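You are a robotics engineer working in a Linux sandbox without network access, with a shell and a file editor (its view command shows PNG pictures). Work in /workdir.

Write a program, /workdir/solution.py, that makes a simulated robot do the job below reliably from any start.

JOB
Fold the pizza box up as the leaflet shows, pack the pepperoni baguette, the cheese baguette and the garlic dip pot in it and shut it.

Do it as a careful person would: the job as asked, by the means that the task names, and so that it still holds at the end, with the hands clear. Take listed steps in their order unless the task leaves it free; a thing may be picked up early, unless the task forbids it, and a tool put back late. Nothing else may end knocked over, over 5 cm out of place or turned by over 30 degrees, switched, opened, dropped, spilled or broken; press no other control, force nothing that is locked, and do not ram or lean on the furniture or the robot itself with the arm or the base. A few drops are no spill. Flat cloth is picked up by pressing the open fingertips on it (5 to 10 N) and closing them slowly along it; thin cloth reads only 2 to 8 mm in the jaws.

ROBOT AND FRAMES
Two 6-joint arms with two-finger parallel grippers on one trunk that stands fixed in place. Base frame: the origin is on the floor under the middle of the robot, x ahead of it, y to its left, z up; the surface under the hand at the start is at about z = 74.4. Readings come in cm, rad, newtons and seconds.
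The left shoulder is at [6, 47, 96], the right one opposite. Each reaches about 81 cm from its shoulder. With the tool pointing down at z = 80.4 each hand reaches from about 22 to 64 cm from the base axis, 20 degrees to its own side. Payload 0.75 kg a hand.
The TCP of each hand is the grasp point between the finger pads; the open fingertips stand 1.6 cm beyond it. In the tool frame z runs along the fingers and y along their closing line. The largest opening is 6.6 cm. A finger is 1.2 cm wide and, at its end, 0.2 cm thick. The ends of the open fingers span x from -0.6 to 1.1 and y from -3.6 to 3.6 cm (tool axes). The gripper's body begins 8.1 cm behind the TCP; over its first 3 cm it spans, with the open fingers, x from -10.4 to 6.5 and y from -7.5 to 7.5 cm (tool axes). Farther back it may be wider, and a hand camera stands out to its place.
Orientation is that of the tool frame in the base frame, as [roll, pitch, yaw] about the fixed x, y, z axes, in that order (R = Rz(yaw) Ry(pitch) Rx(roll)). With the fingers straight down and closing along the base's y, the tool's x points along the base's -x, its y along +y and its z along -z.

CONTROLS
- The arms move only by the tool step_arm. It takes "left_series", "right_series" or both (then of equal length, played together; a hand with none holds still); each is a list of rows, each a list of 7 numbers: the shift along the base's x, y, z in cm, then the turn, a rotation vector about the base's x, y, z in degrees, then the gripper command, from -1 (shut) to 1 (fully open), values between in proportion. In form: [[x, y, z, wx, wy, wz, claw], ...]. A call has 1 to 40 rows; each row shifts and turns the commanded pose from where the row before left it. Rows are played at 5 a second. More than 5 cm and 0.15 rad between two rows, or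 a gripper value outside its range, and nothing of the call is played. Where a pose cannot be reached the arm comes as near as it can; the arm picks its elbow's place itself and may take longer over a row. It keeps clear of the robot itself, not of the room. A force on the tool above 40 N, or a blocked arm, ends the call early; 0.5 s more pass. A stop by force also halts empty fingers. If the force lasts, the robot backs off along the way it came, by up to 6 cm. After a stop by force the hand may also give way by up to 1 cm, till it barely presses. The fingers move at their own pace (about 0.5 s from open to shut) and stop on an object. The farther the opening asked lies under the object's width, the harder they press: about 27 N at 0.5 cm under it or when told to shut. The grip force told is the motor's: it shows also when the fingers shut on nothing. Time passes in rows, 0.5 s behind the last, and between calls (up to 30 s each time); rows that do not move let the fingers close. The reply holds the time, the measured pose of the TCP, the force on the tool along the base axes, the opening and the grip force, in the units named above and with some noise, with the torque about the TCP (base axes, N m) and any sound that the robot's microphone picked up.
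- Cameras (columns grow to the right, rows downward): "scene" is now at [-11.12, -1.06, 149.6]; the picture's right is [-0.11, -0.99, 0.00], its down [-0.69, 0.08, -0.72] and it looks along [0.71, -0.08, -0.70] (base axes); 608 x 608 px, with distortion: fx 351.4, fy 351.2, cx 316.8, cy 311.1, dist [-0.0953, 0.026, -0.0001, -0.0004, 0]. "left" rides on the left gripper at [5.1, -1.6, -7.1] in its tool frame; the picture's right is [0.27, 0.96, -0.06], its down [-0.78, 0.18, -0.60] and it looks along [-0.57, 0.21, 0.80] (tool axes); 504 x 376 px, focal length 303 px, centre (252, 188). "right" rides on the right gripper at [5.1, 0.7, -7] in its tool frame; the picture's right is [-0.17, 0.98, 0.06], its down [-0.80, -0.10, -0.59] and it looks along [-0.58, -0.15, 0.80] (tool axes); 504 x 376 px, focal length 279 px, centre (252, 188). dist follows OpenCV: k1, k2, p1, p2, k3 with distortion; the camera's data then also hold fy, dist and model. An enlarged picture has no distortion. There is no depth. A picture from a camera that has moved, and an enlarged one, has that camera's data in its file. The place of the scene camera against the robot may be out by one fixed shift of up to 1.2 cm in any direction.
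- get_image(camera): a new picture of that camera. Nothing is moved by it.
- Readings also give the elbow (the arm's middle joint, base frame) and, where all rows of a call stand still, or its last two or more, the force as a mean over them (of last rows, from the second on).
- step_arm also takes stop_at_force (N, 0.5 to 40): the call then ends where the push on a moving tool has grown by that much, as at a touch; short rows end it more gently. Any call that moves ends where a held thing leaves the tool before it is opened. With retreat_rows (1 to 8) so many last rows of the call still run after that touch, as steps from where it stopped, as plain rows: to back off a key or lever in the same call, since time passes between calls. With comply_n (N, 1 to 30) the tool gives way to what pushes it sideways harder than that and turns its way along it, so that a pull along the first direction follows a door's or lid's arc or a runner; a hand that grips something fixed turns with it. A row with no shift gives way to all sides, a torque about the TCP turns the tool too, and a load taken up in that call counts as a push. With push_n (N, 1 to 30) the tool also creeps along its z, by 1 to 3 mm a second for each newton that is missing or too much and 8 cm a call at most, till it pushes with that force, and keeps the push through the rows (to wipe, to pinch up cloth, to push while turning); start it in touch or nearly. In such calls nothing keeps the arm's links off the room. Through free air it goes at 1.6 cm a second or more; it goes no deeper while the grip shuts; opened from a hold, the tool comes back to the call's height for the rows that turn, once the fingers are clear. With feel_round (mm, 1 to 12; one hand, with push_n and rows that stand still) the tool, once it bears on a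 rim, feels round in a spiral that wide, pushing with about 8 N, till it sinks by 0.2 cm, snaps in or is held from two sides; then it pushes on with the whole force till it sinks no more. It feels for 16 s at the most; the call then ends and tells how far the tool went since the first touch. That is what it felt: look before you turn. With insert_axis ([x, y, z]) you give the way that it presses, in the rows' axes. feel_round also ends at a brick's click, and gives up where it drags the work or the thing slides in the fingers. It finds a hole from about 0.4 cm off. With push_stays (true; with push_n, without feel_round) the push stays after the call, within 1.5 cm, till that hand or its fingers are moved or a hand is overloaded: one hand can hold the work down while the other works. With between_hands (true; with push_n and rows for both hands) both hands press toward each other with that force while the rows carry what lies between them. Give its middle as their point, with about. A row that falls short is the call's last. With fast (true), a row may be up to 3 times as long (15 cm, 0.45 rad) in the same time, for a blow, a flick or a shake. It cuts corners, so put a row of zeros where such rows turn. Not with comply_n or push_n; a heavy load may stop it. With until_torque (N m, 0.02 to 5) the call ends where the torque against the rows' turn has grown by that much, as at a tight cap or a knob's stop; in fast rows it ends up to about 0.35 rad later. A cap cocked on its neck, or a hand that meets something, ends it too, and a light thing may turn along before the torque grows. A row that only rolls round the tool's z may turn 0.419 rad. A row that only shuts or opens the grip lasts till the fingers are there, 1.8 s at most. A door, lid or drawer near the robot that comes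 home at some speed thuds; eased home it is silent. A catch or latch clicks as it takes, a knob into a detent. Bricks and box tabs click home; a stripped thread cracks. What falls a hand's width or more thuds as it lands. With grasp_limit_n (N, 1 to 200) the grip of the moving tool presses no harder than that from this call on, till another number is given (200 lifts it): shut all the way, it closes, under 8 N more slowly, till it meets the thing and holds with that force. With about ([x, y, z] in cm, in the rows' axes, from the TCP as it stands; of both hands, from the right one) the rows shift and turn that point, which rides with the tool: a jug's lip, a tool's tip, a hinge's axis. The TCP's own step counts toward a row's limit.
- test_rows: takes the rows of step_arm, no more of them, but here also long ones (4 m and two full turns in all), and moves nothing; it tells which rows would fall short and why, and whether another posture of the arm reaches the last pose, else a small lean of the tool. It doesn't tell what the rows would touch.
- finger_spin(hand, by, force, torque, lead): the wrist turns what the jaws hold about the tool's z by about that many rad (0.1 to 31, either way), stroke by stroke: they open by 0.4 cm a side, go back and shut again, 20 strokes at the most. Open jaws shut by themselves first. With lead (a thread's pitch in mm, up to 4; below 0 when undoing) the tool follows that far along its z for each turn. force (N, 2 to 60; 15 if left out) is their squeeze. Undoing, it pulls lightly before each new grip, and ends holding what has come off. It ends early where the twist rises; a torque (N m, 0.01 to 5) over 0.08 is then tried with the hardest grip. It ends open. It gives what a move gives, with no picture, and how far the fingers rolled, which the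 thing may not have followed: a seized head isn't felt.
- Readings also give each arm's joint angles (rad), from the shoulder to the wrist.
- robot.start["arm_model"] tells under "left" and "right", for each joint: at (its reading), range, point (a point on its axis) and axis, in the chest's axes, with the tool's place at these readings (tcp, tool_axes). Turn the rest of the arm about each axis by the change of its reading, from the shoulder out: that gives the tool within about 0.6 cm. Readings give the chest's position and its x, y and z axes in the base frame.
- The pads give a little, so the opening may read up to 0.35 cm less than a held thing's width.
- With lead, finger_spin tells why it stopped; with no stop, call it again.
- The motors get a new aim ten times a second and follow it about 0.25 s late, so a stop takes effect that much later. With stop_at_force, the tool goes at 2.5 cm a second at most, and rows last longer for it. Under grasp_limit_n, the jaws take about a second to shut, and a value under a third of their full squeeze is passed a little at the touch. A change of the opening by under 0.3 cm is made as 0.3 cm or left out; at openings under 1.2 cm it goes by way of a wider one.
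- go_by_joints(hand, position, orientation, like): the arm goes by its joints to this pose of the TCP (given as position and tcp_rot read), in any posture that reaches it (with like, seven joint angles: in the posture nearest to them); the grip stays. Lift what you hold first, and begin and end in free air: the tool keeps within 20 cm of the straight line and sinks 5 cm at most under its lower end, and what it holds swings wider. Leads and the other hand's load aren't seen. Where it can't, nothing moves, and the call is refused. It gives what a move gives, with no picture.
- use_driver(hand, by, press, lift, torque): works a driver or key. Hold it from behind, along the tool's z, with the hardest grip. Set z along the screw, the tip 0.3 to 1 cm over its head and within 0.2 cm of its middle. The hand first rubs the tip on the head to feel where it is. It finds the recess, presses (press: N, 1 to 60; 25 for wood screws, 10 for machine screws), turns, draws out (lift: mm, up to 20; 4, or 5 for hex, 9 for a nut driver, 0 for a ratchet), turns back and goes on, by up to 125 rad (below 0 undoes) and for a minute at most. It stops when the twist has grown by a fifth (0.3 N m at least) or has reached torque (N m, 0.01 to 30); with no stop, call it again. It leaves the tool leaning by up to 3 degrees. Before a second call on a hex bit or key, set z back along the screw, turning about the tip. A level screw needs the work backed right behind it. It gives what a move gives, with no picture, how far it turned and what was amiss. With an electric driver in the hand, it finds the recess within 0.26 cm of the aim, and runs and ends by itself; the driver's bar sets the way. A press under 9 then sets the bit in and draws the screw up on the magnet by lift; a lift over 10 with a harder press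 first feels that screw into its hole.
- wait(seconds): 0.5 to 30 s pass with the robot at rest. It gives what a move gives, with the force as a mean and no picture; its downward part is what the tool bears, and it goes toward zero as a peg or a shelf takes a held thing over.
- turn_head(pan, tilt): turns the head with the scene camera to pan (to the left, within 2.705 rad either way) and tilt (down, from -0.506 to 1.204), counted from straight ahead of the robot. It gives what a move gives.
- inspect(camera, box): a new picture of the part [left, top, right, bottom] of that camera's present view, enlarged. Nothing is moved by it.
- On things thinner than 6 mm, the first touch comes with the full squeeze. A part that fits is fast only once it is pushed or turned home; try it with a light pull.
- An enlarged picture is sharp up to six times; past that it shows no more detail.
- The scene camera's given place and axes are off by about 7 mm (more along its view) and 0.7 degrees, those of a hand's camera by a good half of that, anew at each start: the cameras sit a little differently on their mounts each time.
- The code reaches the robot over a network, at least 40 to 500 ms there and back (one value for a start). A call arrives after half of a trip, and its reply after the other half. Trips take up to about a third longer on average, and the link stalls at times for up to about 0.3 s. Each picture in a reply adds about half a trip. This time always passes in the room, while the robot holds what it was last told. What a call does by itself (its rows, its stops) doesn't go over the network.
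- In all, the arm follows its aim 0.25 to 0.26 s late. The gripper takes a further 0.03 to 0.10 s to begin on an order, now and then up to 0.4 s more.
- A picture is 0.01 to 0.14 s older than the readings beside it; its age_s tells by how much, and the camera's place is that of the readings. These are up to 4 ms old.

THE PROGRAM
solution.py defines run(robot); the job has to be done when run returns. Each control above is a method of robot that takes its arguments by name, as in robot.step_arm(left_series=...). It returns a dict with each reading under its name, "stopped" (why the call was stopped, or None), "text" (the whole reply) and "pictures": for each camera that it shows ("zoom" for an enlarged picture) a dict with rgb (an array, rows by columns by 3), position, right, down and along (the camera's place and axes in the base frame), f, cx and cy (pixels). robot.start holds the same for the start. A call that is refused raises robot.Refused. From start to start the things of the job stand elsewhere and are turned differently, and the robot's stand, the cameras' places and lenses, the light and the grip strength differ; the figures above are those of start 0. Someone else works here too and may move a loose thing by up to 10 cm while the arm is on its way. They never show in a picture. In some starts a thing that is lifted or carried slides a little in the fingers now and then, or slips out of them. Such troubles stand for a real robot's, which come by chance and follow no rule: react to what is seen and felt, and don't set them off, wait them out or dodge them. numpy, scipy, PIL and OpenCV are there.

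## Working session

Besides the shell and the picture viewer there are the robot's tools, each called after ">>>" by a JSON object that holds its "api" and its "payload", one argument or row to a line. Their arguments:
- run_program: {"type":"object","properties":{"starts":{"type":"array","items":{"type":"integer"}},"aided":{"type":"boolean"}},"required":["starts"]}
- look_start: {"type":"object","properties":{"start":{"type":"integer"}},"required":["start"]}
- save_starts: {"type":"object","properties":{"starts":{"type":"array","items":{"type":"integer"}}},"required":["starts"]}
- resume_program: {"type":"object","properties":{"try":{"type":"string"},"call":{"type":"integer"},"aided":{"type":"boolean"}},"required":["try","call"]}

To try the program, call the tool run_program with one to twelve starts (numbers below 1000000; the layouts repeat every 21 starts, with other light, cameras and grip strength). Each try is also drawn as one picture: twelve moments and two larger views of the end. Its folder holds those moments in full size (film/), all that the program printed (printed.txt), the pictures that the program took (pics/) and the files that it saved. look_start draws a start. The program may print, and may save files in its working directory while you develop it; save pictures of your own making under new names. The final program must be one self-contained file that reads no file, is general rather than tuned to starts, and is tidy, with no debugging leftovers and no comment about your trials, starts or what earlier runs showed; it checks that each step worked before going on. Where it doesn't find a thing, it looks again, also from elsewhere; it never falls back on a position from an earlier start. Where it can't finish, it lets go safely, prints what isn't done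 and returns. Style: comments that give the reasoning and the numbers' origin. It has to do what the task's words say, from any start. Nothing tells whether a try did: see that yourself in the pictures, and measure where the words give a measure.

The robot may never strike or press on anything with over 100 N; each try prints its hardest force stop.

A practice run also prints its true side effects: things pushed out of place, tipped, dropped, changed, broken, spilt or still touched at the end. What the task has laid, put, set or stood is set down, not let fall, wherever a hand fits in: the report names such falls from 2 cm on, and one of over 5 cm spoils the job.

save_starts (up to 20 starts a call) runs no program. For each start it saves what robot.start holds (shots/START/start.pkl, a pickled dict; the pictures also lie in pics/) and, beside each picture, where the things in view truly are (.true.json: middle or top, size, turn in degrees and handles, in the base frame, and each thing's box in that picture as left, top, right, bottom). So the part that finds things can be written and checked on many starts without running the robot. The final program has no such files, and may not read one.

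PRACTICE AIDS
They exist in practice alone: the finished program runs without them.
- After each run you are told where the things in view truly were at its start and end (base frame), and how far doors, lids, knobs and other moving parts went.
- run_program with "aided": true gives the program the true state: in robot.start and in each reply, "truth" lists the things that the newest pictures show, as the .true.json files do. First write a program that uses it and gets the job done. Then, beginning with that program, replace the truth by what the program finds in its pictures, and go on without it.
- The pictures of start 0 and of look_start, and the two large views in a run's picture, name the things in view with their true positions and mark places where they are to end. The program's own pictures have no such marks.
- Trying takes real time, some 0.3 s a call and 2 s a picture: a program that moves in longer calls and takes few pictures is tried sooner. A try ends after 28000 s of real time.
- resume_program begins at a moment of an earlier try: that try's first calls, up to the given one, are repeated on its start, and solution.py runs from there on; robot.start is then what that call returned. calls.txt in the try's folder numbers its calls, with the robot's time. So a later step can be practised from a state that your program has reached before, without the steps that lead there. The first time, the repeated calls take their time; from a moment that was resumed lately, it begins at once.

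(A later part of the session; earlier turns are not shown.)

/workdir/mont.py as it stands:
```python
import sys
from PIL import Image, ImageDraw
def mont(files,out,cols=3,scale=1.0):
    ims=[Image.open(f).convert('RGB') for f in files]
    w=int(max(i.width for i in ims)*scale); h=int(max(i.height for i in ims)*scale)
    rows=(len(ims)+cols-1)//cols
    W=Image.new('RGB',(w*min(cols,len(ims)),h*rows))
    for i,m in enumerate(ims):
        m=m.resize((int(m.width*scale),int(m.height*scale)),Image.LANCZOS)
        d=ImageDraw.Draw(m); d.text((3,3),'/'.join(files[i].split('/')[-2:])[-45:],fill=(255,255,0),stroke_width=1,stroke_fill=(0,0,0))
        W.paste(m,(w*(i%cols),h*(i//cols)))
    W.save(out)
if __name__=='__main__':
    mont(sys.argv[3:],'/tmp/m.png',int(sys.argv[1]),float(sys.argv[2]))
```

```bash
cd /workdir && cat src/d_rig.py
```

```text
# ------------------------------------------------- moving in the box's frame

# A pose of a hand in the box frame. `point` is the place of one fingertip (finger = -1 or 1
# along the attitude's y) or of their middle (0), `push` the force that the hand is to exert,
# and `shut` has the jaws squeeze while what they hold keeps them `width` apart.
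Spot = namedtuple("Spot", "point attitude width finger push shut", defaults=(0, (0, 0, 0), False))

# Corners of the hand from its fingertips (tool axes): the finger rail, the bracket, the camera, the wrist.
HULL = np.array([(x, y, z) for z in (-9.6, -12.6)
                 for x, y in ((2, 7.5), (2, -7.5), (-2, 7.5), (-2, -7.5), (2, 0), (-6, 0), (-10.6, 2), (-10.6, -2))]
                + [(6.3, 2.5, -8), (6.3, -2.5, -8), (0, 0, -17), (0, 0, -21.5)])
# The robot's deck ends at x = 17.7 and z = 83.3; its own guard wants 3.5 cm more.
DECK_X, DECK_Z = 21.2, 86.8
DOWN = np.diag([-1.0, 1.0, -1.0])


def jaws_x(lean=0.0, yaw=0.0, tilt=0.0):
    """Jaws closing along the box's x; with lean > 0 the fingers point toward the lid's end."""
    return turn(Z, yaw) @ turn(Y, tilt) @ turn(X, lean) @ np.array([Y, X, -Z]).T


def jaws_y(lean=0.0, tilt=0.0):
    """Jaws closing along the box's y; with tilt < 0 the fingers point away from the robot."""
    return turn(X, lean) @ turn(Y, tilt) @ DOWN


def between(lower, upper, push=(0, 0, 0)):
    """The spot that has a fingertip at each of two points, the second nearer to the lid's end."""
    _, y, z = np.subtract(upper, lower)
    return Spot(np.asarray(lower, float), jaws_y(np.degrees(np.arctan2(z, y))), np.hypot(y, z), -1, push)


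class Rig:
    """The robot, with what it has found out about its arms, its camera and the box."""

    def __init__(self, robot):
        self.robot = robot
        self.arms = [Arm(hand) for hand in HANDS]
        self.box = self.overview = self.table = None
        self.engaged = []               # the hands at the box, in the order of their coming
        self.camera_tilt = np.eye(3)    # turns the scene camera's given axes to its true ones
        self.untouched = False          # no hand has gone to the box since the last look at it
        self.clicks = 0
        self.take(robot.start)
        for arm in self.arms:
            arm.relax()

    @property
    def front(self):
        """The arm at the end of the front wall."""
        return self.arms[self.box.lid_side > 0]

    @property
    def rear(self):
        """The arm at the end of the lid."""
        return self.arms[self.box.lid_side < 0]

    def fold(self, crease):
        return self.box.angles[crease]

    def take(self, reply):
        for arm in self.arms:
            arm.read(reply)
        self.clicks += str(reply.get("heard")).count("click")
        return reply

    def wait(self, seconds):
        self.take(self.robot.wait(seconds=seconds))

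    def play(self, *paths, **options):
        """Play the paths together; tell whether they ran to their end."""
        series = {path.arm.name + "_series": path.arm.rows(path.samples) for path in paths}
        count = max(map(len, series.values()))
        for rows in series.values():
            rows += [[0.0] * 6 + rows[-1][6:]] * (count - len(rows))
        for first in range(0, count, 40):
            reply = self.take(self.robot.step_arm(
                **{name: rows[first:first + 40] for name, rows in series.items()}, **options))
            if reply["stopped"] or any("out of reach" in key for key in reply):
                for arm in self.arms:
                    push = arm.push
                    if arm.name + "_series" in series:
                        arm.relax()
                    elif reply["stopped"] and push.any():
                        # A stop takes the force off the holding hand as well.
                        arm.relax()
                        self.play(Path(arm).to(push=push, rows=3))
                return False
        return True

    def pose(self, spot, flip):
        """A spot as a sample of a path in the room."""
        tip = self.box.place(spot.point - spot.finger * spot.width / 2 * spot.attitude[:, 1])
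        axes = self.box.basis @ spot.attitude * (flip, flip * self.box.lid_side, 1)
        return tip, axes, 0.0 if spot.shut else spot.width, self.box.basis @ spot.push

    def spot(self, arm, finger=0):
        """Where the hand is aimed now, with the opening that it has."""
        attitude = self.box.basis.T @ arm.aim[1] * (arm.flip, arm.flip * self.box.lid_side, 1)
        return Spot(self.box.local(arm.aim[0]) + finger * arm.opening / 2 * attitude[:, 1], attitude,
                    arm.opening, finger, arm.push @ self.box.basis, arm.width == 0)

    def miss(self, arm, spot):
        """How far the hand is from a spot."""
        return np.linalg.norm(arm.pose()[0] - self.pose(spot, arm.flip)[0])

    def strain(self, arm, tip, axes, floor=1.7, walls=None):
        """By about how many cm a pose overstretches the arm or brings the hand too near to something."""
        q, hull = arm.joints(tip, axes), tip + HULL @ axes.T
        ground = self.box.origin[2]
        if walls is not None:
            ground = np.where(cdist(hull[:, :2], walls[:, :2]) < 2.5, walls[:, 2], ground).max(1)
        other_tip, other_axes = self.arms[arm is self.arms[0]].pose()
        stretch = np.linalg.norm(hull[-1] - arm.errors[6:9] - SHOULDER[arm.name])
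        return np.maximum([
            # As the arm straightens, its joints' friction reads as ever more force and sets off stops.
            0.05 * (stretch - 54), stretch - 58.5, 20 * (q[1] - 1.18),
            # With the hand in line with the forearm, the wrist would have to spin.
            10 * (0.35 - q[4]), 10 * (q[4] - 2.1), 10 * (abs(q[3]) - 2.9), 10 * (abs(q[5]) - 2.75),
            np.minimum(DECK_X + arm.errors[6] - hull[:, 0], DECK_Z + arm.errors[8] - hull[:, 2]).max(),
            (ground + floor - hull[:, 2]).max(),
            3.7 - cdist(hull, other_tip + HULL @ other_axes.T).min()], 0).sum()

    def choose(self, arm, way, *choices, flips=(1, -1), walls=None):
        """The arguments, one of each list of choices (best first), for which the arm can follow way(*arguments)."""
        best = np.inf, None, None
        for ranks in sorted(product(*(range(len(options)) for options in choices)), key=sum):
            if 0.2 * sum(ranks) >= best[0]:
                break
            arguments = [options[rank] for options, rank in zip(choices, ranks)]
            for flip in flips:
                poses = [self.pose(spot, flip)[:2] for spot in way(*arguments)]
                # Other things being equal, the bracket stays off the far side, where the leaflet stands.
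                farthest = max(self.box.local(tip + HULL @ axes.T)[:, 0].max() for tip, axes in poses)
                # The wrist cannot roll on from one end of its range to the other.
                rolls = [arm.joints(*pose)[5] for pose in poses]
                cost = (3 * max(self.strain(arm, *pose, walls=walls) for pose in poses) + 0.2 * sum(ranks)
                        + 0.02 * np.clip(farthest - 15, 0, 10) + 0.01 * abs(rolls[0]) + 20 * any(abs(np.diff(rolls)) > 4))
                if cost < best[0]:
                    best = cost, arguments, flip
        arm.flip = best[2]
        return best[1]

    def go(self, arm, *spots, step=0.8, rows=1, fresh=True, **options):
        """Go through the spots; if fresh, from where the hand is measured to be, which makes up for its lag."""
        if fresh:
            arm.carry_on()
        path = Path(arm)
        for spot in spots:
            path.to(*self.pose(spot, arm.flip), step=step, rows=rows)
        return self.play(path, **options)

    def settle(self, arm, spot, within=0.25):
        """Go to a spot, and correct until the hand is there."""
        # More than 1.5 cm is not the arm's lag: something is in the way, and is not to be forced.
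        for _ in range(3):
            if not self.go(arm, spot, step=0.6) or not within < self.miss(arm, spot) < 1.5:
                break
        if self.miss(arm, spot) > within + 0.7:
            raise Retry(f"the {arm.name} hand does not get to its place")

    def travel(self, arm, tip, axes, width, height):
        """Rise to a height over the table, and swing over to above a pose."""
        level = self.box.origin[2] + height
        arm.relax()
        path = Path(arm)
        if path.tip[2] < level:
            path.to([*path.tip[:2], level])
        self.play(path.swing(np.array([*tip[:2], max(level, tip[2])]), axes, width))

    def approach(self, arm, spot, height=11.0):
        """Come down on a spot from above."""
        tip, axes, width, _ = self.pose(spot, arm.flip)
        self.travel(arm, tip, axes, width, height)
        if self.untouched and not self.box_is_there():
            raise Retry("the box is no longer where it was seen")
        self.untouched = False
        self.engaged += [arm] * (arm not in self.engaged)
        self.go(arm, spot, step=1.5)
        if self.miss(arm, spot) > 1.2:
            raise Retry(f"the {arm.name} hand does not get to its place")

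    def bear_down(self, arm, push):
        """With the fingers resting lightly on something, press on it."""
        arm.relax()
        self.play(Path(arm).to(push=self.box.basis @ push, rows=2))

    def hold(self, arm, x, y, leans, width=4.0, push=(0, 0, -15)):
        """Press the card on the table. The hand leans back toward its own arm, out of the other's way."""
        own = 1 if arm is self.front else -1

        def way(lean, yaw):
            return [Spot((x, y, z), jaws_x(own * lean, -own * yaw), width) for z in (2, 0.6)]

        above, on = way(*self.choose(arm, way, leans, (0, 10, 20, 30)))
        self.approach(arm, above)
        self.go(arm, on, on._replace(push=(0, 0, -6)), step=0.5, rows=2)
        self.bear_down(arm, push)

    def pinch(self, arm, spot, thickness=CARD):
        """Shut the jaws at a spot and make sure that they hold card; the pads give by about 0.1 cm."""
        self.settle(arm, spot)
        self.go(arm, spot._replace(shut=True), rows=4)
        if not 0.08 < arm.opening < thickness + 0.4:
            raise Retry(f"the {arm.name} hand has not got the card")

    def withdraw(self, arm, width=None, back=0.0, up=7.0):
        """Take the force off, open, and draw back along the fingers and upward."""
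        arm.relax()
        self.play(Path(arm).to(rows=2).to(width=width, rows=3))
        # A limit on the grip is lifted only now that the jaws are open.
        tip, axes = arm.aim
        self.play(Path(arm).to(tip - back * axes[:, 2] + up * Z, width=width, step=1.5), grasp_limit_n=200)
        self.engaged = [other for other in self.engaged if other is not arm]

    def park(self):
        """Let go, and take the hands out to the sides, where they hide nothing from the scene camera."""
        for arm in self.engaged[::-1]:
            self.withdraw(arm, width=min(arm.opening + 2, OPEN) if arm.width == 0 else None, back=1, up=6)
        level = np.vstack(self.box.corners())[:, 2].max() + 6 if self.box else 0
        paths = []
        for arm, s in zip(self.arms, (1, -1)):
            rest = np.array([28, s * 58, 99])
            arm.relax()
            path = Path(arm)
            if arm.bent_back:
                self.play(path.to([*path.tip[:2], max(rest[2], level + 5)]))
                self.take(self.robot.go_by_joints(hand=arm.name, position=rest.tolist(), orientation=[np.pi, 0, np.pi],
                                                  like=np.insert(inverse(arm.name, rest, DOWN), 2, 0).tolist()))
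            elif np.linalg.norm(path.tip - rest) > 5:
                paths.append(path.to([*path.tip[:2], max(path.tip[2], level, 87)]).swing(rest, DOWN))
        if paths:
            self.play(*paths)

    def picture(self, camera, **options):
        picture = Picture(self.robot.get_image(camera=camera)["pictures"][camera], **options)
        return picture.seen_from(picture.position, self.camera_tilt @ picture.axes) if camera == "scene" else picture

    def close_up(self, margin=16):
        """An enlarged picture of the box, with room round it for any panel that may still lie flat."""
        flat = Box(self.box.origin, self.box.yaw, self.box.lid_side)
        return self.enlarged(np.vstack(self.box.corners() + flat.corners()), margin)

    def enlarged(self, points, margin=0):
        pixels = self.overview.project(points)
        corners = np.clip([pixels.min(0) - margin, pixels.max(0) + margin], 0, self.overview.light.shape[::-1])
        picture = Picture(self.robot.inspect(camera="scene", box=corners.astype(int).ravel().tolist())["pictures"]["zoom"])
        return picture.seen_from(picture.position, self.camera_tilt @ picture.axes)

    def box_is_there(self):
        return fit_box(self.close_up(), self.box, (3,))[0] > 0.4

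    def expect(self, angles):
        self.box = self.box.moved(angles=angles)

    def survey(self, *groups):
        """Measure where the box lies. Each group maps creases to the folds that they may have."""
        for attempt in range(3):
            picture, box = self.close_up(16 + 50 * attempt), self.box
            if attempt:
                box = search(picture, box, range(-24 * attempt, 24 * attempt + 1, 2), 14)
            box = fit_box(picture, box, (14, 7, 4))[1]
            for group in groups:
                box = likeliest(picture, [box.moved(angles=zip(group, folds)) for folds in product(*group.values())])
            fit, box = fit_box(picture, box, (6, 3, 3))
            if fit > 0.6:
                self.box, self.untouched = box, True
                return
        raise Failed("the box cannot be made out")

    def step_back(self, *groups):
        """Take the hands away and see what has come of their work."""
        self.park()
        self.survey(*(() if self.untouched else groups))

    def make_room_for(self, move):
        """Drag the box to where a move can be made, unless it goes nearly as well where the box lies."""
        for _ in range(4):
            self.table = Table(self.picture("scene"), self.box)
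            goal = best_place(self, move)
            if goal is self.box:
                return
            self.attempt(partial(drag_box, goal=goal))

    def attempt(self, move, *groups):
        """Make a move and look; tell whether the move went through to its end."""
        try:
            move(self)
            through = True
        except Retry as trouble:
            print(f"Letting go and looking again: {trouble}.")
            through = False
        self.step_back(*groups)
        return through

    def perform(self, move, *groups):
        self.make_room_for(move)
        # The margins in strain() add up to about 7 cm; beyond them the hand would run into something.
        return max(Rehearsal(self, self.box, move).worst.values()) < 7 and self.attempt(move, *groups)

    def until(self, crease, least, move, *groups, tries=4, before=None):
        """Repeat a move till the crease is seen to rest at `least` degrees or more."""
        for _ in range(tries):
            if self.fold(crease) >= least:
                return
            if before:
                before(self)
            self.perform(move, *groups)
        if self.fold(crease) < least:
            raise Failed(f"the {crease} stays at {self.fold(crease):.0f} degrees")
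```

```bash
cd /workdir && cat src/a_arm.py; cat build.sh
```

```text
import copy
from collections import namedtuple
from contextlib import suppress
from functools import partial
from itertools import product

import cv2
import numpy as np
from scipy.spatial.distance import cdist
from scipy.spatial.transform import Rotation

HANDS = ("left", "right")
X, Y, Z = np.eye(3)


class Failed(Exception):
    """A step of the job could not be done."""


class Retry(Exception):
    """This go at a step has gone amiss; let go, look and begin it again."""


def rot(vector):
    """Matrix of a rotation vector (rad)."""
    return cv2.Rodrigues(np.asarray(vector, float))[0]


def turn(axis, degrees):
    return rot(np.radians(degrees) * np.asarray(axis, float))


def rotvec(matrix):
    return Rotation.from_matrix(matrix).as_rotvec()


def unit(vector):
    return np.asarray(vector, float) / np.linalg.norm(vector)


# ------------------------------------------------------------------ the arms

# Lengths (cm) and the upper arm's crank (rad), from robot.start["arm_model"].
SHOULDER = {"left": np.array([6.0, 47.0, 96.0]), "right": np.array([6.0, -47.0, 96.0])}
UPPER_ARM, CRANK, FOREARM, HAND = 30.585, 0.196, 30.0, 19.97
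# All poses below are those of the point midway between the fingertips. This is
# its place in the tool frame, as the hand cameras see the fingers' ends.
TIP = np.array([0.25, 0.0, 1.52])
OPEN = 6.6
# The soft joints' stiffness (N m/rad), from the lag between command and reading.
STIFFNESS = np.array([65.0, 180.0, 182.0, 24.0, 78.0, 10.0])


def friction_limits(q):
    """Motor torques (N m) that turn the joints back and on; the shoulder's grow with its load."""
    load = max(np.sin(q[1] + CRANK), 0)
    return (-np.array([0.2, 1.63 + 2.65 * load, 1.4, 0.09, 0.3, 0.04]),
            np.array([0.2, 0.82 + 1.3 * load, 1.2, 0.09, 0.3, 0.04]))


def forward(hand, q):
    """TCP, tool axes and Jacobian (per metre) at the joint angles q."""
    waist = rot(q[0] * Z)
    elbow = SHOULDER[hand] + waist @ rot((q[1] + CRANK) * Y)[:, 2] * UPPER_ARM
    fore = waist @ rot((q[1] + q[2]) * Y)
    wrist = elbow + fore[:, 2] * FOREARM
    rolled = fore @ rot(q[3] * Z)
    axes = rolled @ rot(q[4] * Y) @ rot(q[5] * Z)
    tcp = wrist + axes[:, 2] * HAND
    joint_axes = np.array([Z, waist[:, 1], waist[:, 1], fore[:, 2], rolled[:, 1], axes[:, 2]])
    levers = tcp - np.array([SHOULDER[hand], SHOULDER[hand], elbow, wrist, wrist, wrist])
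    return tcp, axes, np.vstack([np.cross(joint_axes, levers / 100).T, joint_axes.T])


def inverse(hand, tcp, axes):
    """Joint angles with the elbow up; beyond its reach the arm comes out straight."""
    wrist = tcp - axes[:, 2] * HAND - SHOULDER[hand]
    cosine = (wrist @ wrist - UPPER_ARM ** 2 - FOREARM ** 2) / (2 * UPPER_ARM * FOREARM)
    bend = np.arccos(np.clip(cosine, -1, 1))
    waist = np.arctan2(wrist[1], wrist[0])
    upper = np.arctan2(np.hypot(*wrist[:2]), wrist[2]) - np.arctan2(
        FOREARM * np.sin(bend), UPPER_ARM + FOREARM * np.cos(bend))
    m = (rot(waist * Z) @ rot((upper + bend) * Y)).T @ axes
    return np.array([waist, upper - CRANK, bend + CRANK, np.arctan2(m[1, 2], m[0, 2]),
                     np.arccos(np.clip(m[2, 2], -1, 1)), np.arctan2(m[2, 1], -m[2, 0])])


class Arm:
    """One arm: where its fingertips truly are, and the rows that take them along a path."""

    def __init__(self, name):
        self.name = name
        # True less read: six joint angles, the arm's place, the camera's place and turn, the fingertips' place.
        self.errors = np.zeros(18)
        self.flip = 1                   # -1 while the hand works turned half round its fingers' axis
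        self.width = OPEN               # the opening last asked for
        self.push = np.zeros(3)         # the force last asked for
        self.friction = np.zeros(6)
        self.aim = self.command = None

    def read(self, reply):
        self.tcp = np.array(reply[self.name + "_position"])
        self.axes = Rotation.from_euler("xyz", reply[self.name + "_tcp_rot"]).as_matrix()
        self.q = inverse(self.name, self.tcp, self.axes)
        # A wrist that is bent the other way reaches the same pose, but not the ones that are planned from it.
        self.bent_back = reply[self.name + "_joint angles"][-2] < 0
        self.opening = reply[self.name + "_grip_width"]
        self.force = np.array(reply[self.name + "_contact_force"])
        self.moment = np.array(reply[self.name + "_ft_torque"])
        # The force reading is the torque of the first three motors, carried to the wrist.
        jacobian = forward(self.name, self.q)[2]
        at_wrist = jacobian[:3, :3].T - np.cross(jacobian[3:, :3].T, self.axes[:, 2] * HAND / 100)
        self.torque = -at_wrist @ self.force

    def pose(self, q=None):
        """True place of the fingertips' middle and the true tool axes, now or at other readings."""
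        tcp, axes, _ = forward(self.name, (self.q if q is None else q) + self.errors[:6])
        return tcp + self.errors[6:9] + axes @ (TIP + self.errors[15:]), axes

    def joints(self, tip, axes):
        """The readings at which the fingertips truly have this pose."""
        return inverse(self.name, tip - axes @ (TIP + self.errors[15:]) - self.errors[6:9], axes) - self.errors[:6]

    def command_for(self, q, torque):
        """The pose to command so that the joints rest at q while they exert this torque."""
        return forward(self.name, q + torque / STIFFNESS)[:2]

    def carry_on(self):
        """Plan on from the measured pose, keeping up whatever force holds the hand there."""
        self.aim = self.pose()
        self.command = self.command_for(self.q, self.friction + forward(self.name, self.q)[2][:3].T @ self.push)

    def relax(self):
        """Plan on from the measured pose, and let the next row take the force off."""
        self.aim = self.pose()
        torque = np.r_[self.torque, self.friction[3:]]
        # The waist has next to no friction: what it reads unloaded is noise (0.3 N m).
        torque[0] *= abs(torque[0]) > 0.8
        self.command = self.command_for(self.q, torque)
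        self.friction = np.clip(torque, *friction_limits(self.q))
        self.push = np.zeros(3)

    def rows(self, samples):
        """Rows for step_arm. Each joint is led by its friction and by the force asked for."""
        rows, before = [], self.joints(*self.aim)
        for tip, axes, width, push in samples:
            q = self.joints(tip, axes)
            # A joint that has to move 2 mrad (1 mm at the hand) gets the whole lead.
            low, high = friction_limits(q)
            self.friction = np.clip(self.friction + (q - before) / 0.002 * (high - low), low, high)
            command = self.command_for(q, self.friction + forward(self.name, q)[2][:3].T @ push)
            row = np.r_[command[0] - self.command[0], np.degrees(rotvec(command[1] @ self.command[1].T))]
            # step_arm takes 5 cm and 8.6 degrees to a row.
            parts = int(np.ceil(max(np.linalg.norm(row[:3]) / 4.9, np.linalg.norm(row[3:]) / 8.5, 1)))
            rows += [[*(row / parts).tolist(), float(np.clip(2 * width / OPEN - 1, -1, 1))]] * parts
            self.aim, self.command, self.width, self.push, before = (tip, axes), command, width, push, q
        return rows


class Path:
    """The way of one hand, one sample to a row: fingertips, axes, opening, force exerted."""

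    def __init__(self, arm):
        self.arm = arm
        self.tip, self.axes = arm.aim
        self.width, self.push = arm.width, arm.push
        self.samples = []

    def to(self, tip=None, axes=None, width=None, push=None, step=2.5, rows=1):
        """Go straight on, by at most `step` cm and 0.12 rad a row."""
        tip = self.tip if tip is None else np.asarray(tip, float)
        axes = self.axes if axes is None else axes
        width = self.width if width is None else width
        push = self.push if push is None else np.asarray(push, float)
        spin = rotvec(axes @ self.axes.T)
        count = int(np.ceil(max(rows, np.linalg.norm(tip - self.tip) / step, np.linalg.norm(spin) / 0.12)))
        for t in np.arange(1, count + 1) / count:
            self.samples.append((self.tip + t * (tip - self.tip), rot(t * spin) @ self.axes,
                                 self.width + t * (width - self.width), self.push + t * (push - self.push)))
        self.tip, self.axes, self.width, self.push = tip, axes, width, push
        return self

    def swing(self, tip, axes, width=None):
        """Go straight on in free air. The wrist's joints turn evenly, so that it neither winds up nor snaps over."""
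        arm, start = self.arm, self.tip
        q = arm.joints(start, self.axes)
        wrist = (arm.joints(tip, axes) - q)[3:]
        count = int(np.ceil(max(1, np.linalg.norm(tip - start) / 3, np.abs(wrist).sum() / 0.118)))
        for point in np.linspace(start, tip, count + 1)[1:-1]:
            q[3:] += wrist / count
            # Newton's method on the first three joints brings the fingertips back on their line.
            for _ in range(2):
                lag = (point - arm.pose(q)[0]) / 100
                q[:3] += np.linalg.lstsq(forward(arm.name, q)[2][:3, :3], lag, rcond=0.03)[0]
            self.to(point, arm.pose(q)[1], width, step=3.1)
        return self.to(tip, axes, width, step=3.1)
# sh build.sh            final
# sh build.sh dev [LAST [RUN CALL]]
cat src/*.py > solution.py
if [ "$1" = dev ]; then cat dev/wrap.py >> solution.py; echo "LAST=${2:-9}" >> solution.py
if [ -n "$3" ]; then echo "RESUME=('$3',$4)"; else echo "RESUME=None"; fi >> solution.py; fi
python3 -m py_compile solution.py
```

```bash
cd /workdir && python3 mont.py 3 0.75 runs/086_start306/pics/{467_zoom,481_zoom,502_zoom,505_zoom,527_zoom,530_zoom}.png
```

```text
(no output)
```

View /tmp/m.png

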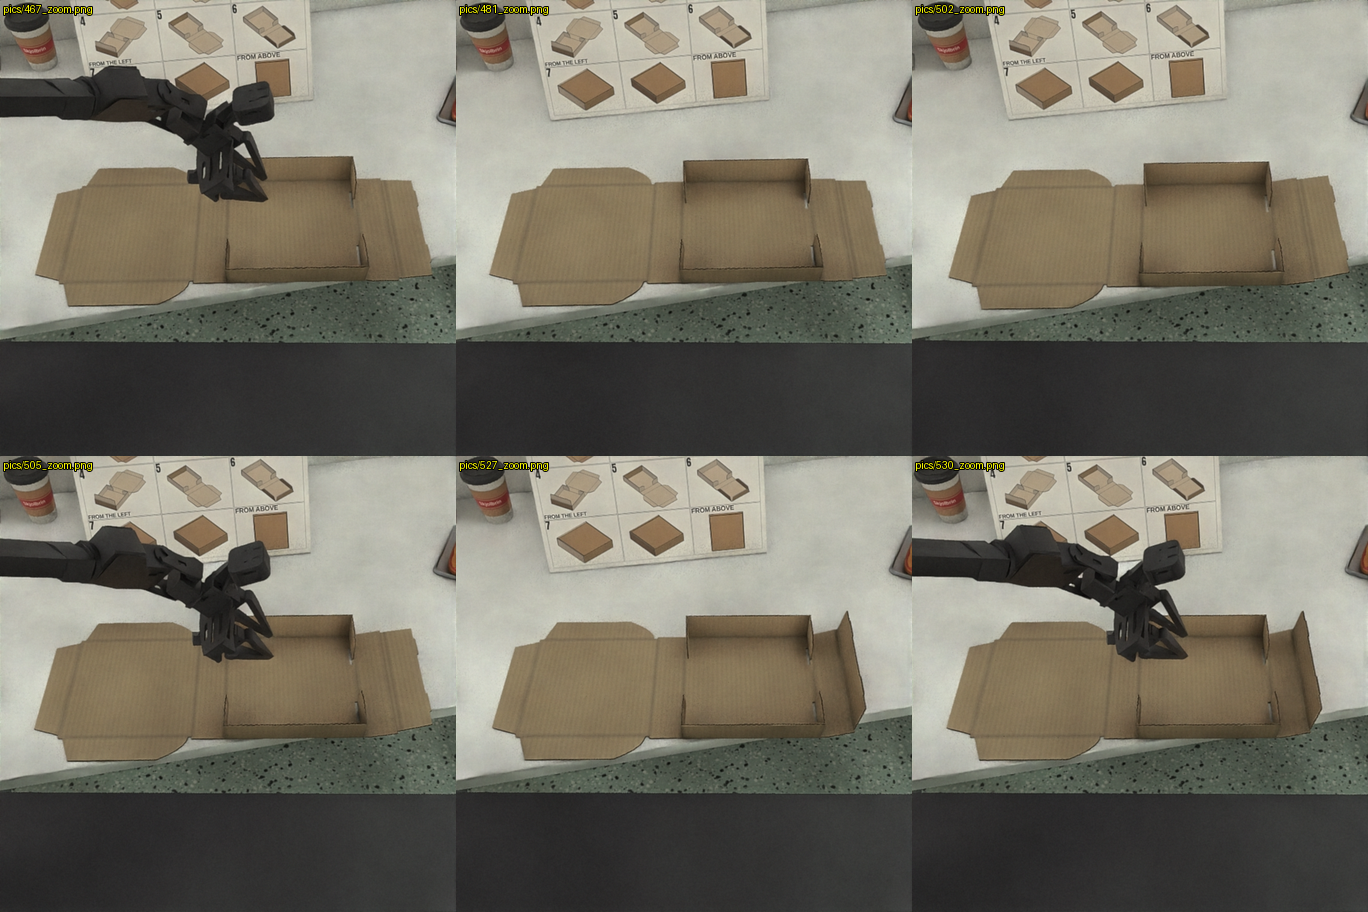

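```bash
cd /workdir; ls runs/086_start306 runs/086_start306/film; cat dev/wrap.py; cat dev/hook.py; cat v.sh; cmp solution.py bak/086/solution.py
```

```text
runs/086_start306:
calls.txt
film
film.png
pics
printed.txt
solution.py

runs/086_start306/film:
00_0s.png
01_47s.png
02_113s.png
03_182s.png
04_285s.png
05_399s.png
06_553s.png
07_627s.png
08_754s.png
09_873s.png
10_1002s.png
11_1159s.png

# ======== development wrapper
import pickle,sys,os,time as _t,traceback
np.set_printoptions(precision=2,suppress=True,linewidth=250)
_SH={'left side':'sL','right side':'sR','left front ear':'feL','right front ear':'feR','left back ear':'beL','right back ear':'beR','front wall':'fw','wall top':'top','inner wall':'in','back wall':'bw','lid':'lid','left lid wing':'wL','right lid wing':'wR','lid flap':'flap'}
_MINE={'sL':'near side','sR':'far side','feL':'near front ear','feR':'far front ear','beL':'near back ear','beR':'far back ear','fw':'front wall','top':'top strip','in':'inner wall','bw':'back wall','lid':'lid','wL':'near wing','wR':'far wing','flap':'flap'}
def _log(*a,f='log.txt'):
    for g in {f,'v.txt'}: print(*a,file=open(g,'a'))
def _where():
    f=sys._getframe(); 
    while f and (f.f_code.co_name.startswith(('_','<')) or hasattr(Rig,f.f_code.co_name)): f=f.f_back
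    return f.f_code.co_name
class _Proxy:
    def __init__(s,r): s.r=r; s.start=r.start; s.Refused=r.Refused; s.n=0; s.T={}; s.shown={}; s.note(r.start); s.rig=None
    def note(s,r):
        s.time=r.get('time',s.__dict__.get('time',0))
        for t in r.get('truth') or []:
            n='cuplid' if t['name']=='lid' else t['name'].replace('pizza box ',''); s.T[_SH.get(n,n)]=t
    def angles(s):
        sw=(lambda n:n.translate(str.maketrans('LR','RL'))) if s.rig.box.lid_side<0 else (lambda n:n)
        return {n:s.T[sw(n)]['now'] for n in _MINE if sw(n) in s.T}
    def __getattr__(s,name):
        def _call(**k):
            r=getattr(s.r,name)(**k); s.n+=1; s.note(r)
            for key in r:
                if 'reach' in key or key=='heard' or (key=='stopped' and r[key]): _log('   !',s.n,_where(),key[:10],str(r[key])[:85])
            return r
        return _call
def _wrap(name,before=None,after=None):
    f=getattr(Rig,name)
    def _g(self,*a,**k):
        if type(self) is Rehearsal: return f(self,*a,**k)
        _P.rig=self
        if before: before(self,*a,**k)
        r=f(self,*a,**k)
        if after: after(self,r,*a,**k)
        return r
    setattr(Rig,name,_g)
def _save(rig): pickle.dump((([a.__dict__ for a in rig.arms],rig.box and (rig.box.origin,rig.box.yaw,rig.box.lid_side,rig.box.angles),rig.camera_tilt),_P.step),open(f'st{_P.n}.pkl','wb'))
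def _attempt(rig,move,*g,**k):
    _save(rig); _log(f'@{_P.n} t={_P.time:.0f}',getattr(move,'func',move).__name__,*['%g,%g,%g'%(*v.origin[:2],v.yaw) if isinstance(v,Box) else (v.centre.round(1),round(v.yaw),round(v.width,1).item()) if isinstance(v,Food) else '' if isinstance(v,tuple) else v for v in getattr(move,'keywords',{}).values()])
def _off(b,t):
    if not t: return []
    d=b.origin[:2]-t['centre'][:2]; d0=_P.shown.setdefault('d0',d)
    return ['POSERR',d-d0] if np.linalg.norm(d-d0)>.3 else []
def _new(n,v):
    r=abs(_P.shown.get('w'+n,1e3)-v)>4; _P.shown['w'+n]=v; return r
def _surveyed(rig,r,*groups,**k):
    b=rig.box; t=_P.T.get('pizza box'); A=_P.angles(); names=[n for g in groups for n in g]+['back wall']*(_P.step==4)
    _log('   =',b.origin[:2].round(1),'%.0f'%b.yaw,*_off(b,t),*[f"{n}={b.angles[m]:.0f}"+(f"({A[n]:.0f})" if n in A else '') for n,m in _MINE.items() if m in names or (abs(b.angles[m]-A.get(n,b.angles[m]))>8 and _new(n,A[n]))],'p%d'%max(int(f.split('_')[0]) for f in os.listdir('pics')))
def _went(rig,r,arm,*spots,**k):
    A=_P.angles(); t=_P.T.get('pizza box'); b=rig.box
    if t: A.update(x=t['centre'][0]*10,y=t['centre'][1]*10,yaw=t['yaw'],tilt=t['tilt'])
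    ch={n:v for n,v in A.items() if abs(v-_P.shown.get(n,0))>1.4}; _P.shown.update(ch)
    _log('     ',_P.n,_where()[:12],arm.name[0],np.round(spots[-1].point,1),'e',((arm.pose()[0]-rig.pose(spots[-1],arm.flip)[0])@b.basis).round(1),'F',(arm.force@b.basis).astype(int),'w%.1f'%arm.opening,*[f'{n}={v:.0f}' for n,v in ch.items()],f='v.txt')
def _chose(rig,r,arm,way,*c,**k):
    st=max(rig.strain(arm,*rig.pose(s,arm.flip)[:2],walls=k.get('walls')) for s in way(*r))
    _log('     chose',_where(),arm.name[0],r,arm.flip,'strain %.1f'%st,f='log.txt' if st>.5 else 'v.txt')
_wrap('attempt',_attempt); _wrap('survey',None,_surveyed); _wrap('go',None,_went); _wrap('choose',None,_chose)
_wrap('bear_down',None,lambda rig,r,arm,push:_log('      press',arm.name[0],rig.box.local(arm.pose()[0]),f='v.txt'))
_cal=calibrate
def calibrate(hand,shots):
    e,fit=_cal(hand,shots); _log('cal',hand,len(shots),'%.2f'%fit,np.degrees(e[:6]).round(1),e[6:12].round(1)); return e,fit
_lfb=look_for_blank
def look_for_blank(rig):
    _lfb(rig); _save(rig)
    thirds=[rig.enlarged(np.array(list(product((18,82),(y,y+50),rig.box.origin[2:])))) for y in (-75,15)]
    _log('food',*['%d,%d:%.1f/%.2f'%(*rig.box.place([*f.centre,0])[:2],f.width,f.colour) for w in (POT,CHEESE) for f in find_food(thirds,rig.box,w)])
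_print=print
def print(*a,**k):
    if 'file' in k: _print(*a,**k)
    else: _log('   #',*a)
_run=run; _STEPS=['set_up','fold_sides','fold_ears','fold_front','fold_lid_edges','pack','shut']
def run(robot):
    global _P
    _P=_Proxy(robot); first=0; state=None
    if RESUME:
        state,first=pickle.load(open(f'/workdir/runs/{RESUME[0]}/st{RESUME[1]}.pkl','rb')); _P.n=RESUME[1]; _P.start=_P.wait(seconds=.5)
    def _mk(i,f):
        def _step(rig):
            _P.rig=rig; _P.step=i
            if i==0 and state: [a.__dict__.update(d) for a,d in zip(rig.arms,state[0])]; rig.box=Box(*state[1]); rig.camera_tilt=state[2]; rig.overview=rig.picture('scene'); rig.table=Table(rig.overview,rig.box)
            if i>=first and i<=LAST: _save(rig); _log(f'@{_P.n} STEP',f.__name__); f(rig)
        return _step
    for i,n in enumerate(_STEPS): globals()[n]=_mk(i,globals()[n])
    try: _run(_P)
    except Exception: _log(traceback.format_exc()[-900:])
    _log('END',_P.n,'t=%.0f'%_P.time,*([f'{n}={v:.0f}' for n,v in _P.angles().items()] if _P.rig.box else []))
import sys,glob,re,numpy as np
for d in sorted(sum([glob.glob(f'/workdir/runs/{a}*') for a in sys.argv[1:]],[])):
    try: L=open(d+'/v.txt').read().split('\n')
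    except: continue
    out=[]
    for l in L:
        m=re.match(r'\s+(\d+) roll_front_o \w \[(.*?)\] e \[(.*?)\] F \[(.*?)\]',l)
        if m:
            p,e,F=[np.array(x.split(),float) for x in m.groups()[1:]]
            if -11.6<p[1]<-10.6: out.append(f"{p[2]+e[2]:.1f}/{F[2]:.0f}"+('s' if abs(p[1]+10.9)<.01 else ''))
    if out: print(d.split('/')[-1][:3]+d.split('start')[-1].rjust(4),' '.join(out[:12]))
# sh v.sh RUN FROM TO : verbose log between two @marks
sed -n "/^@$2 /,/^@$3 /p" runs/$1/v.txt | sed 's/  */ /g; s/\[ /[/g; s/ \]/]/g; s/\. / /g; s/\.\]/]/g; s/\b0\././g' | cut -c1-140
```

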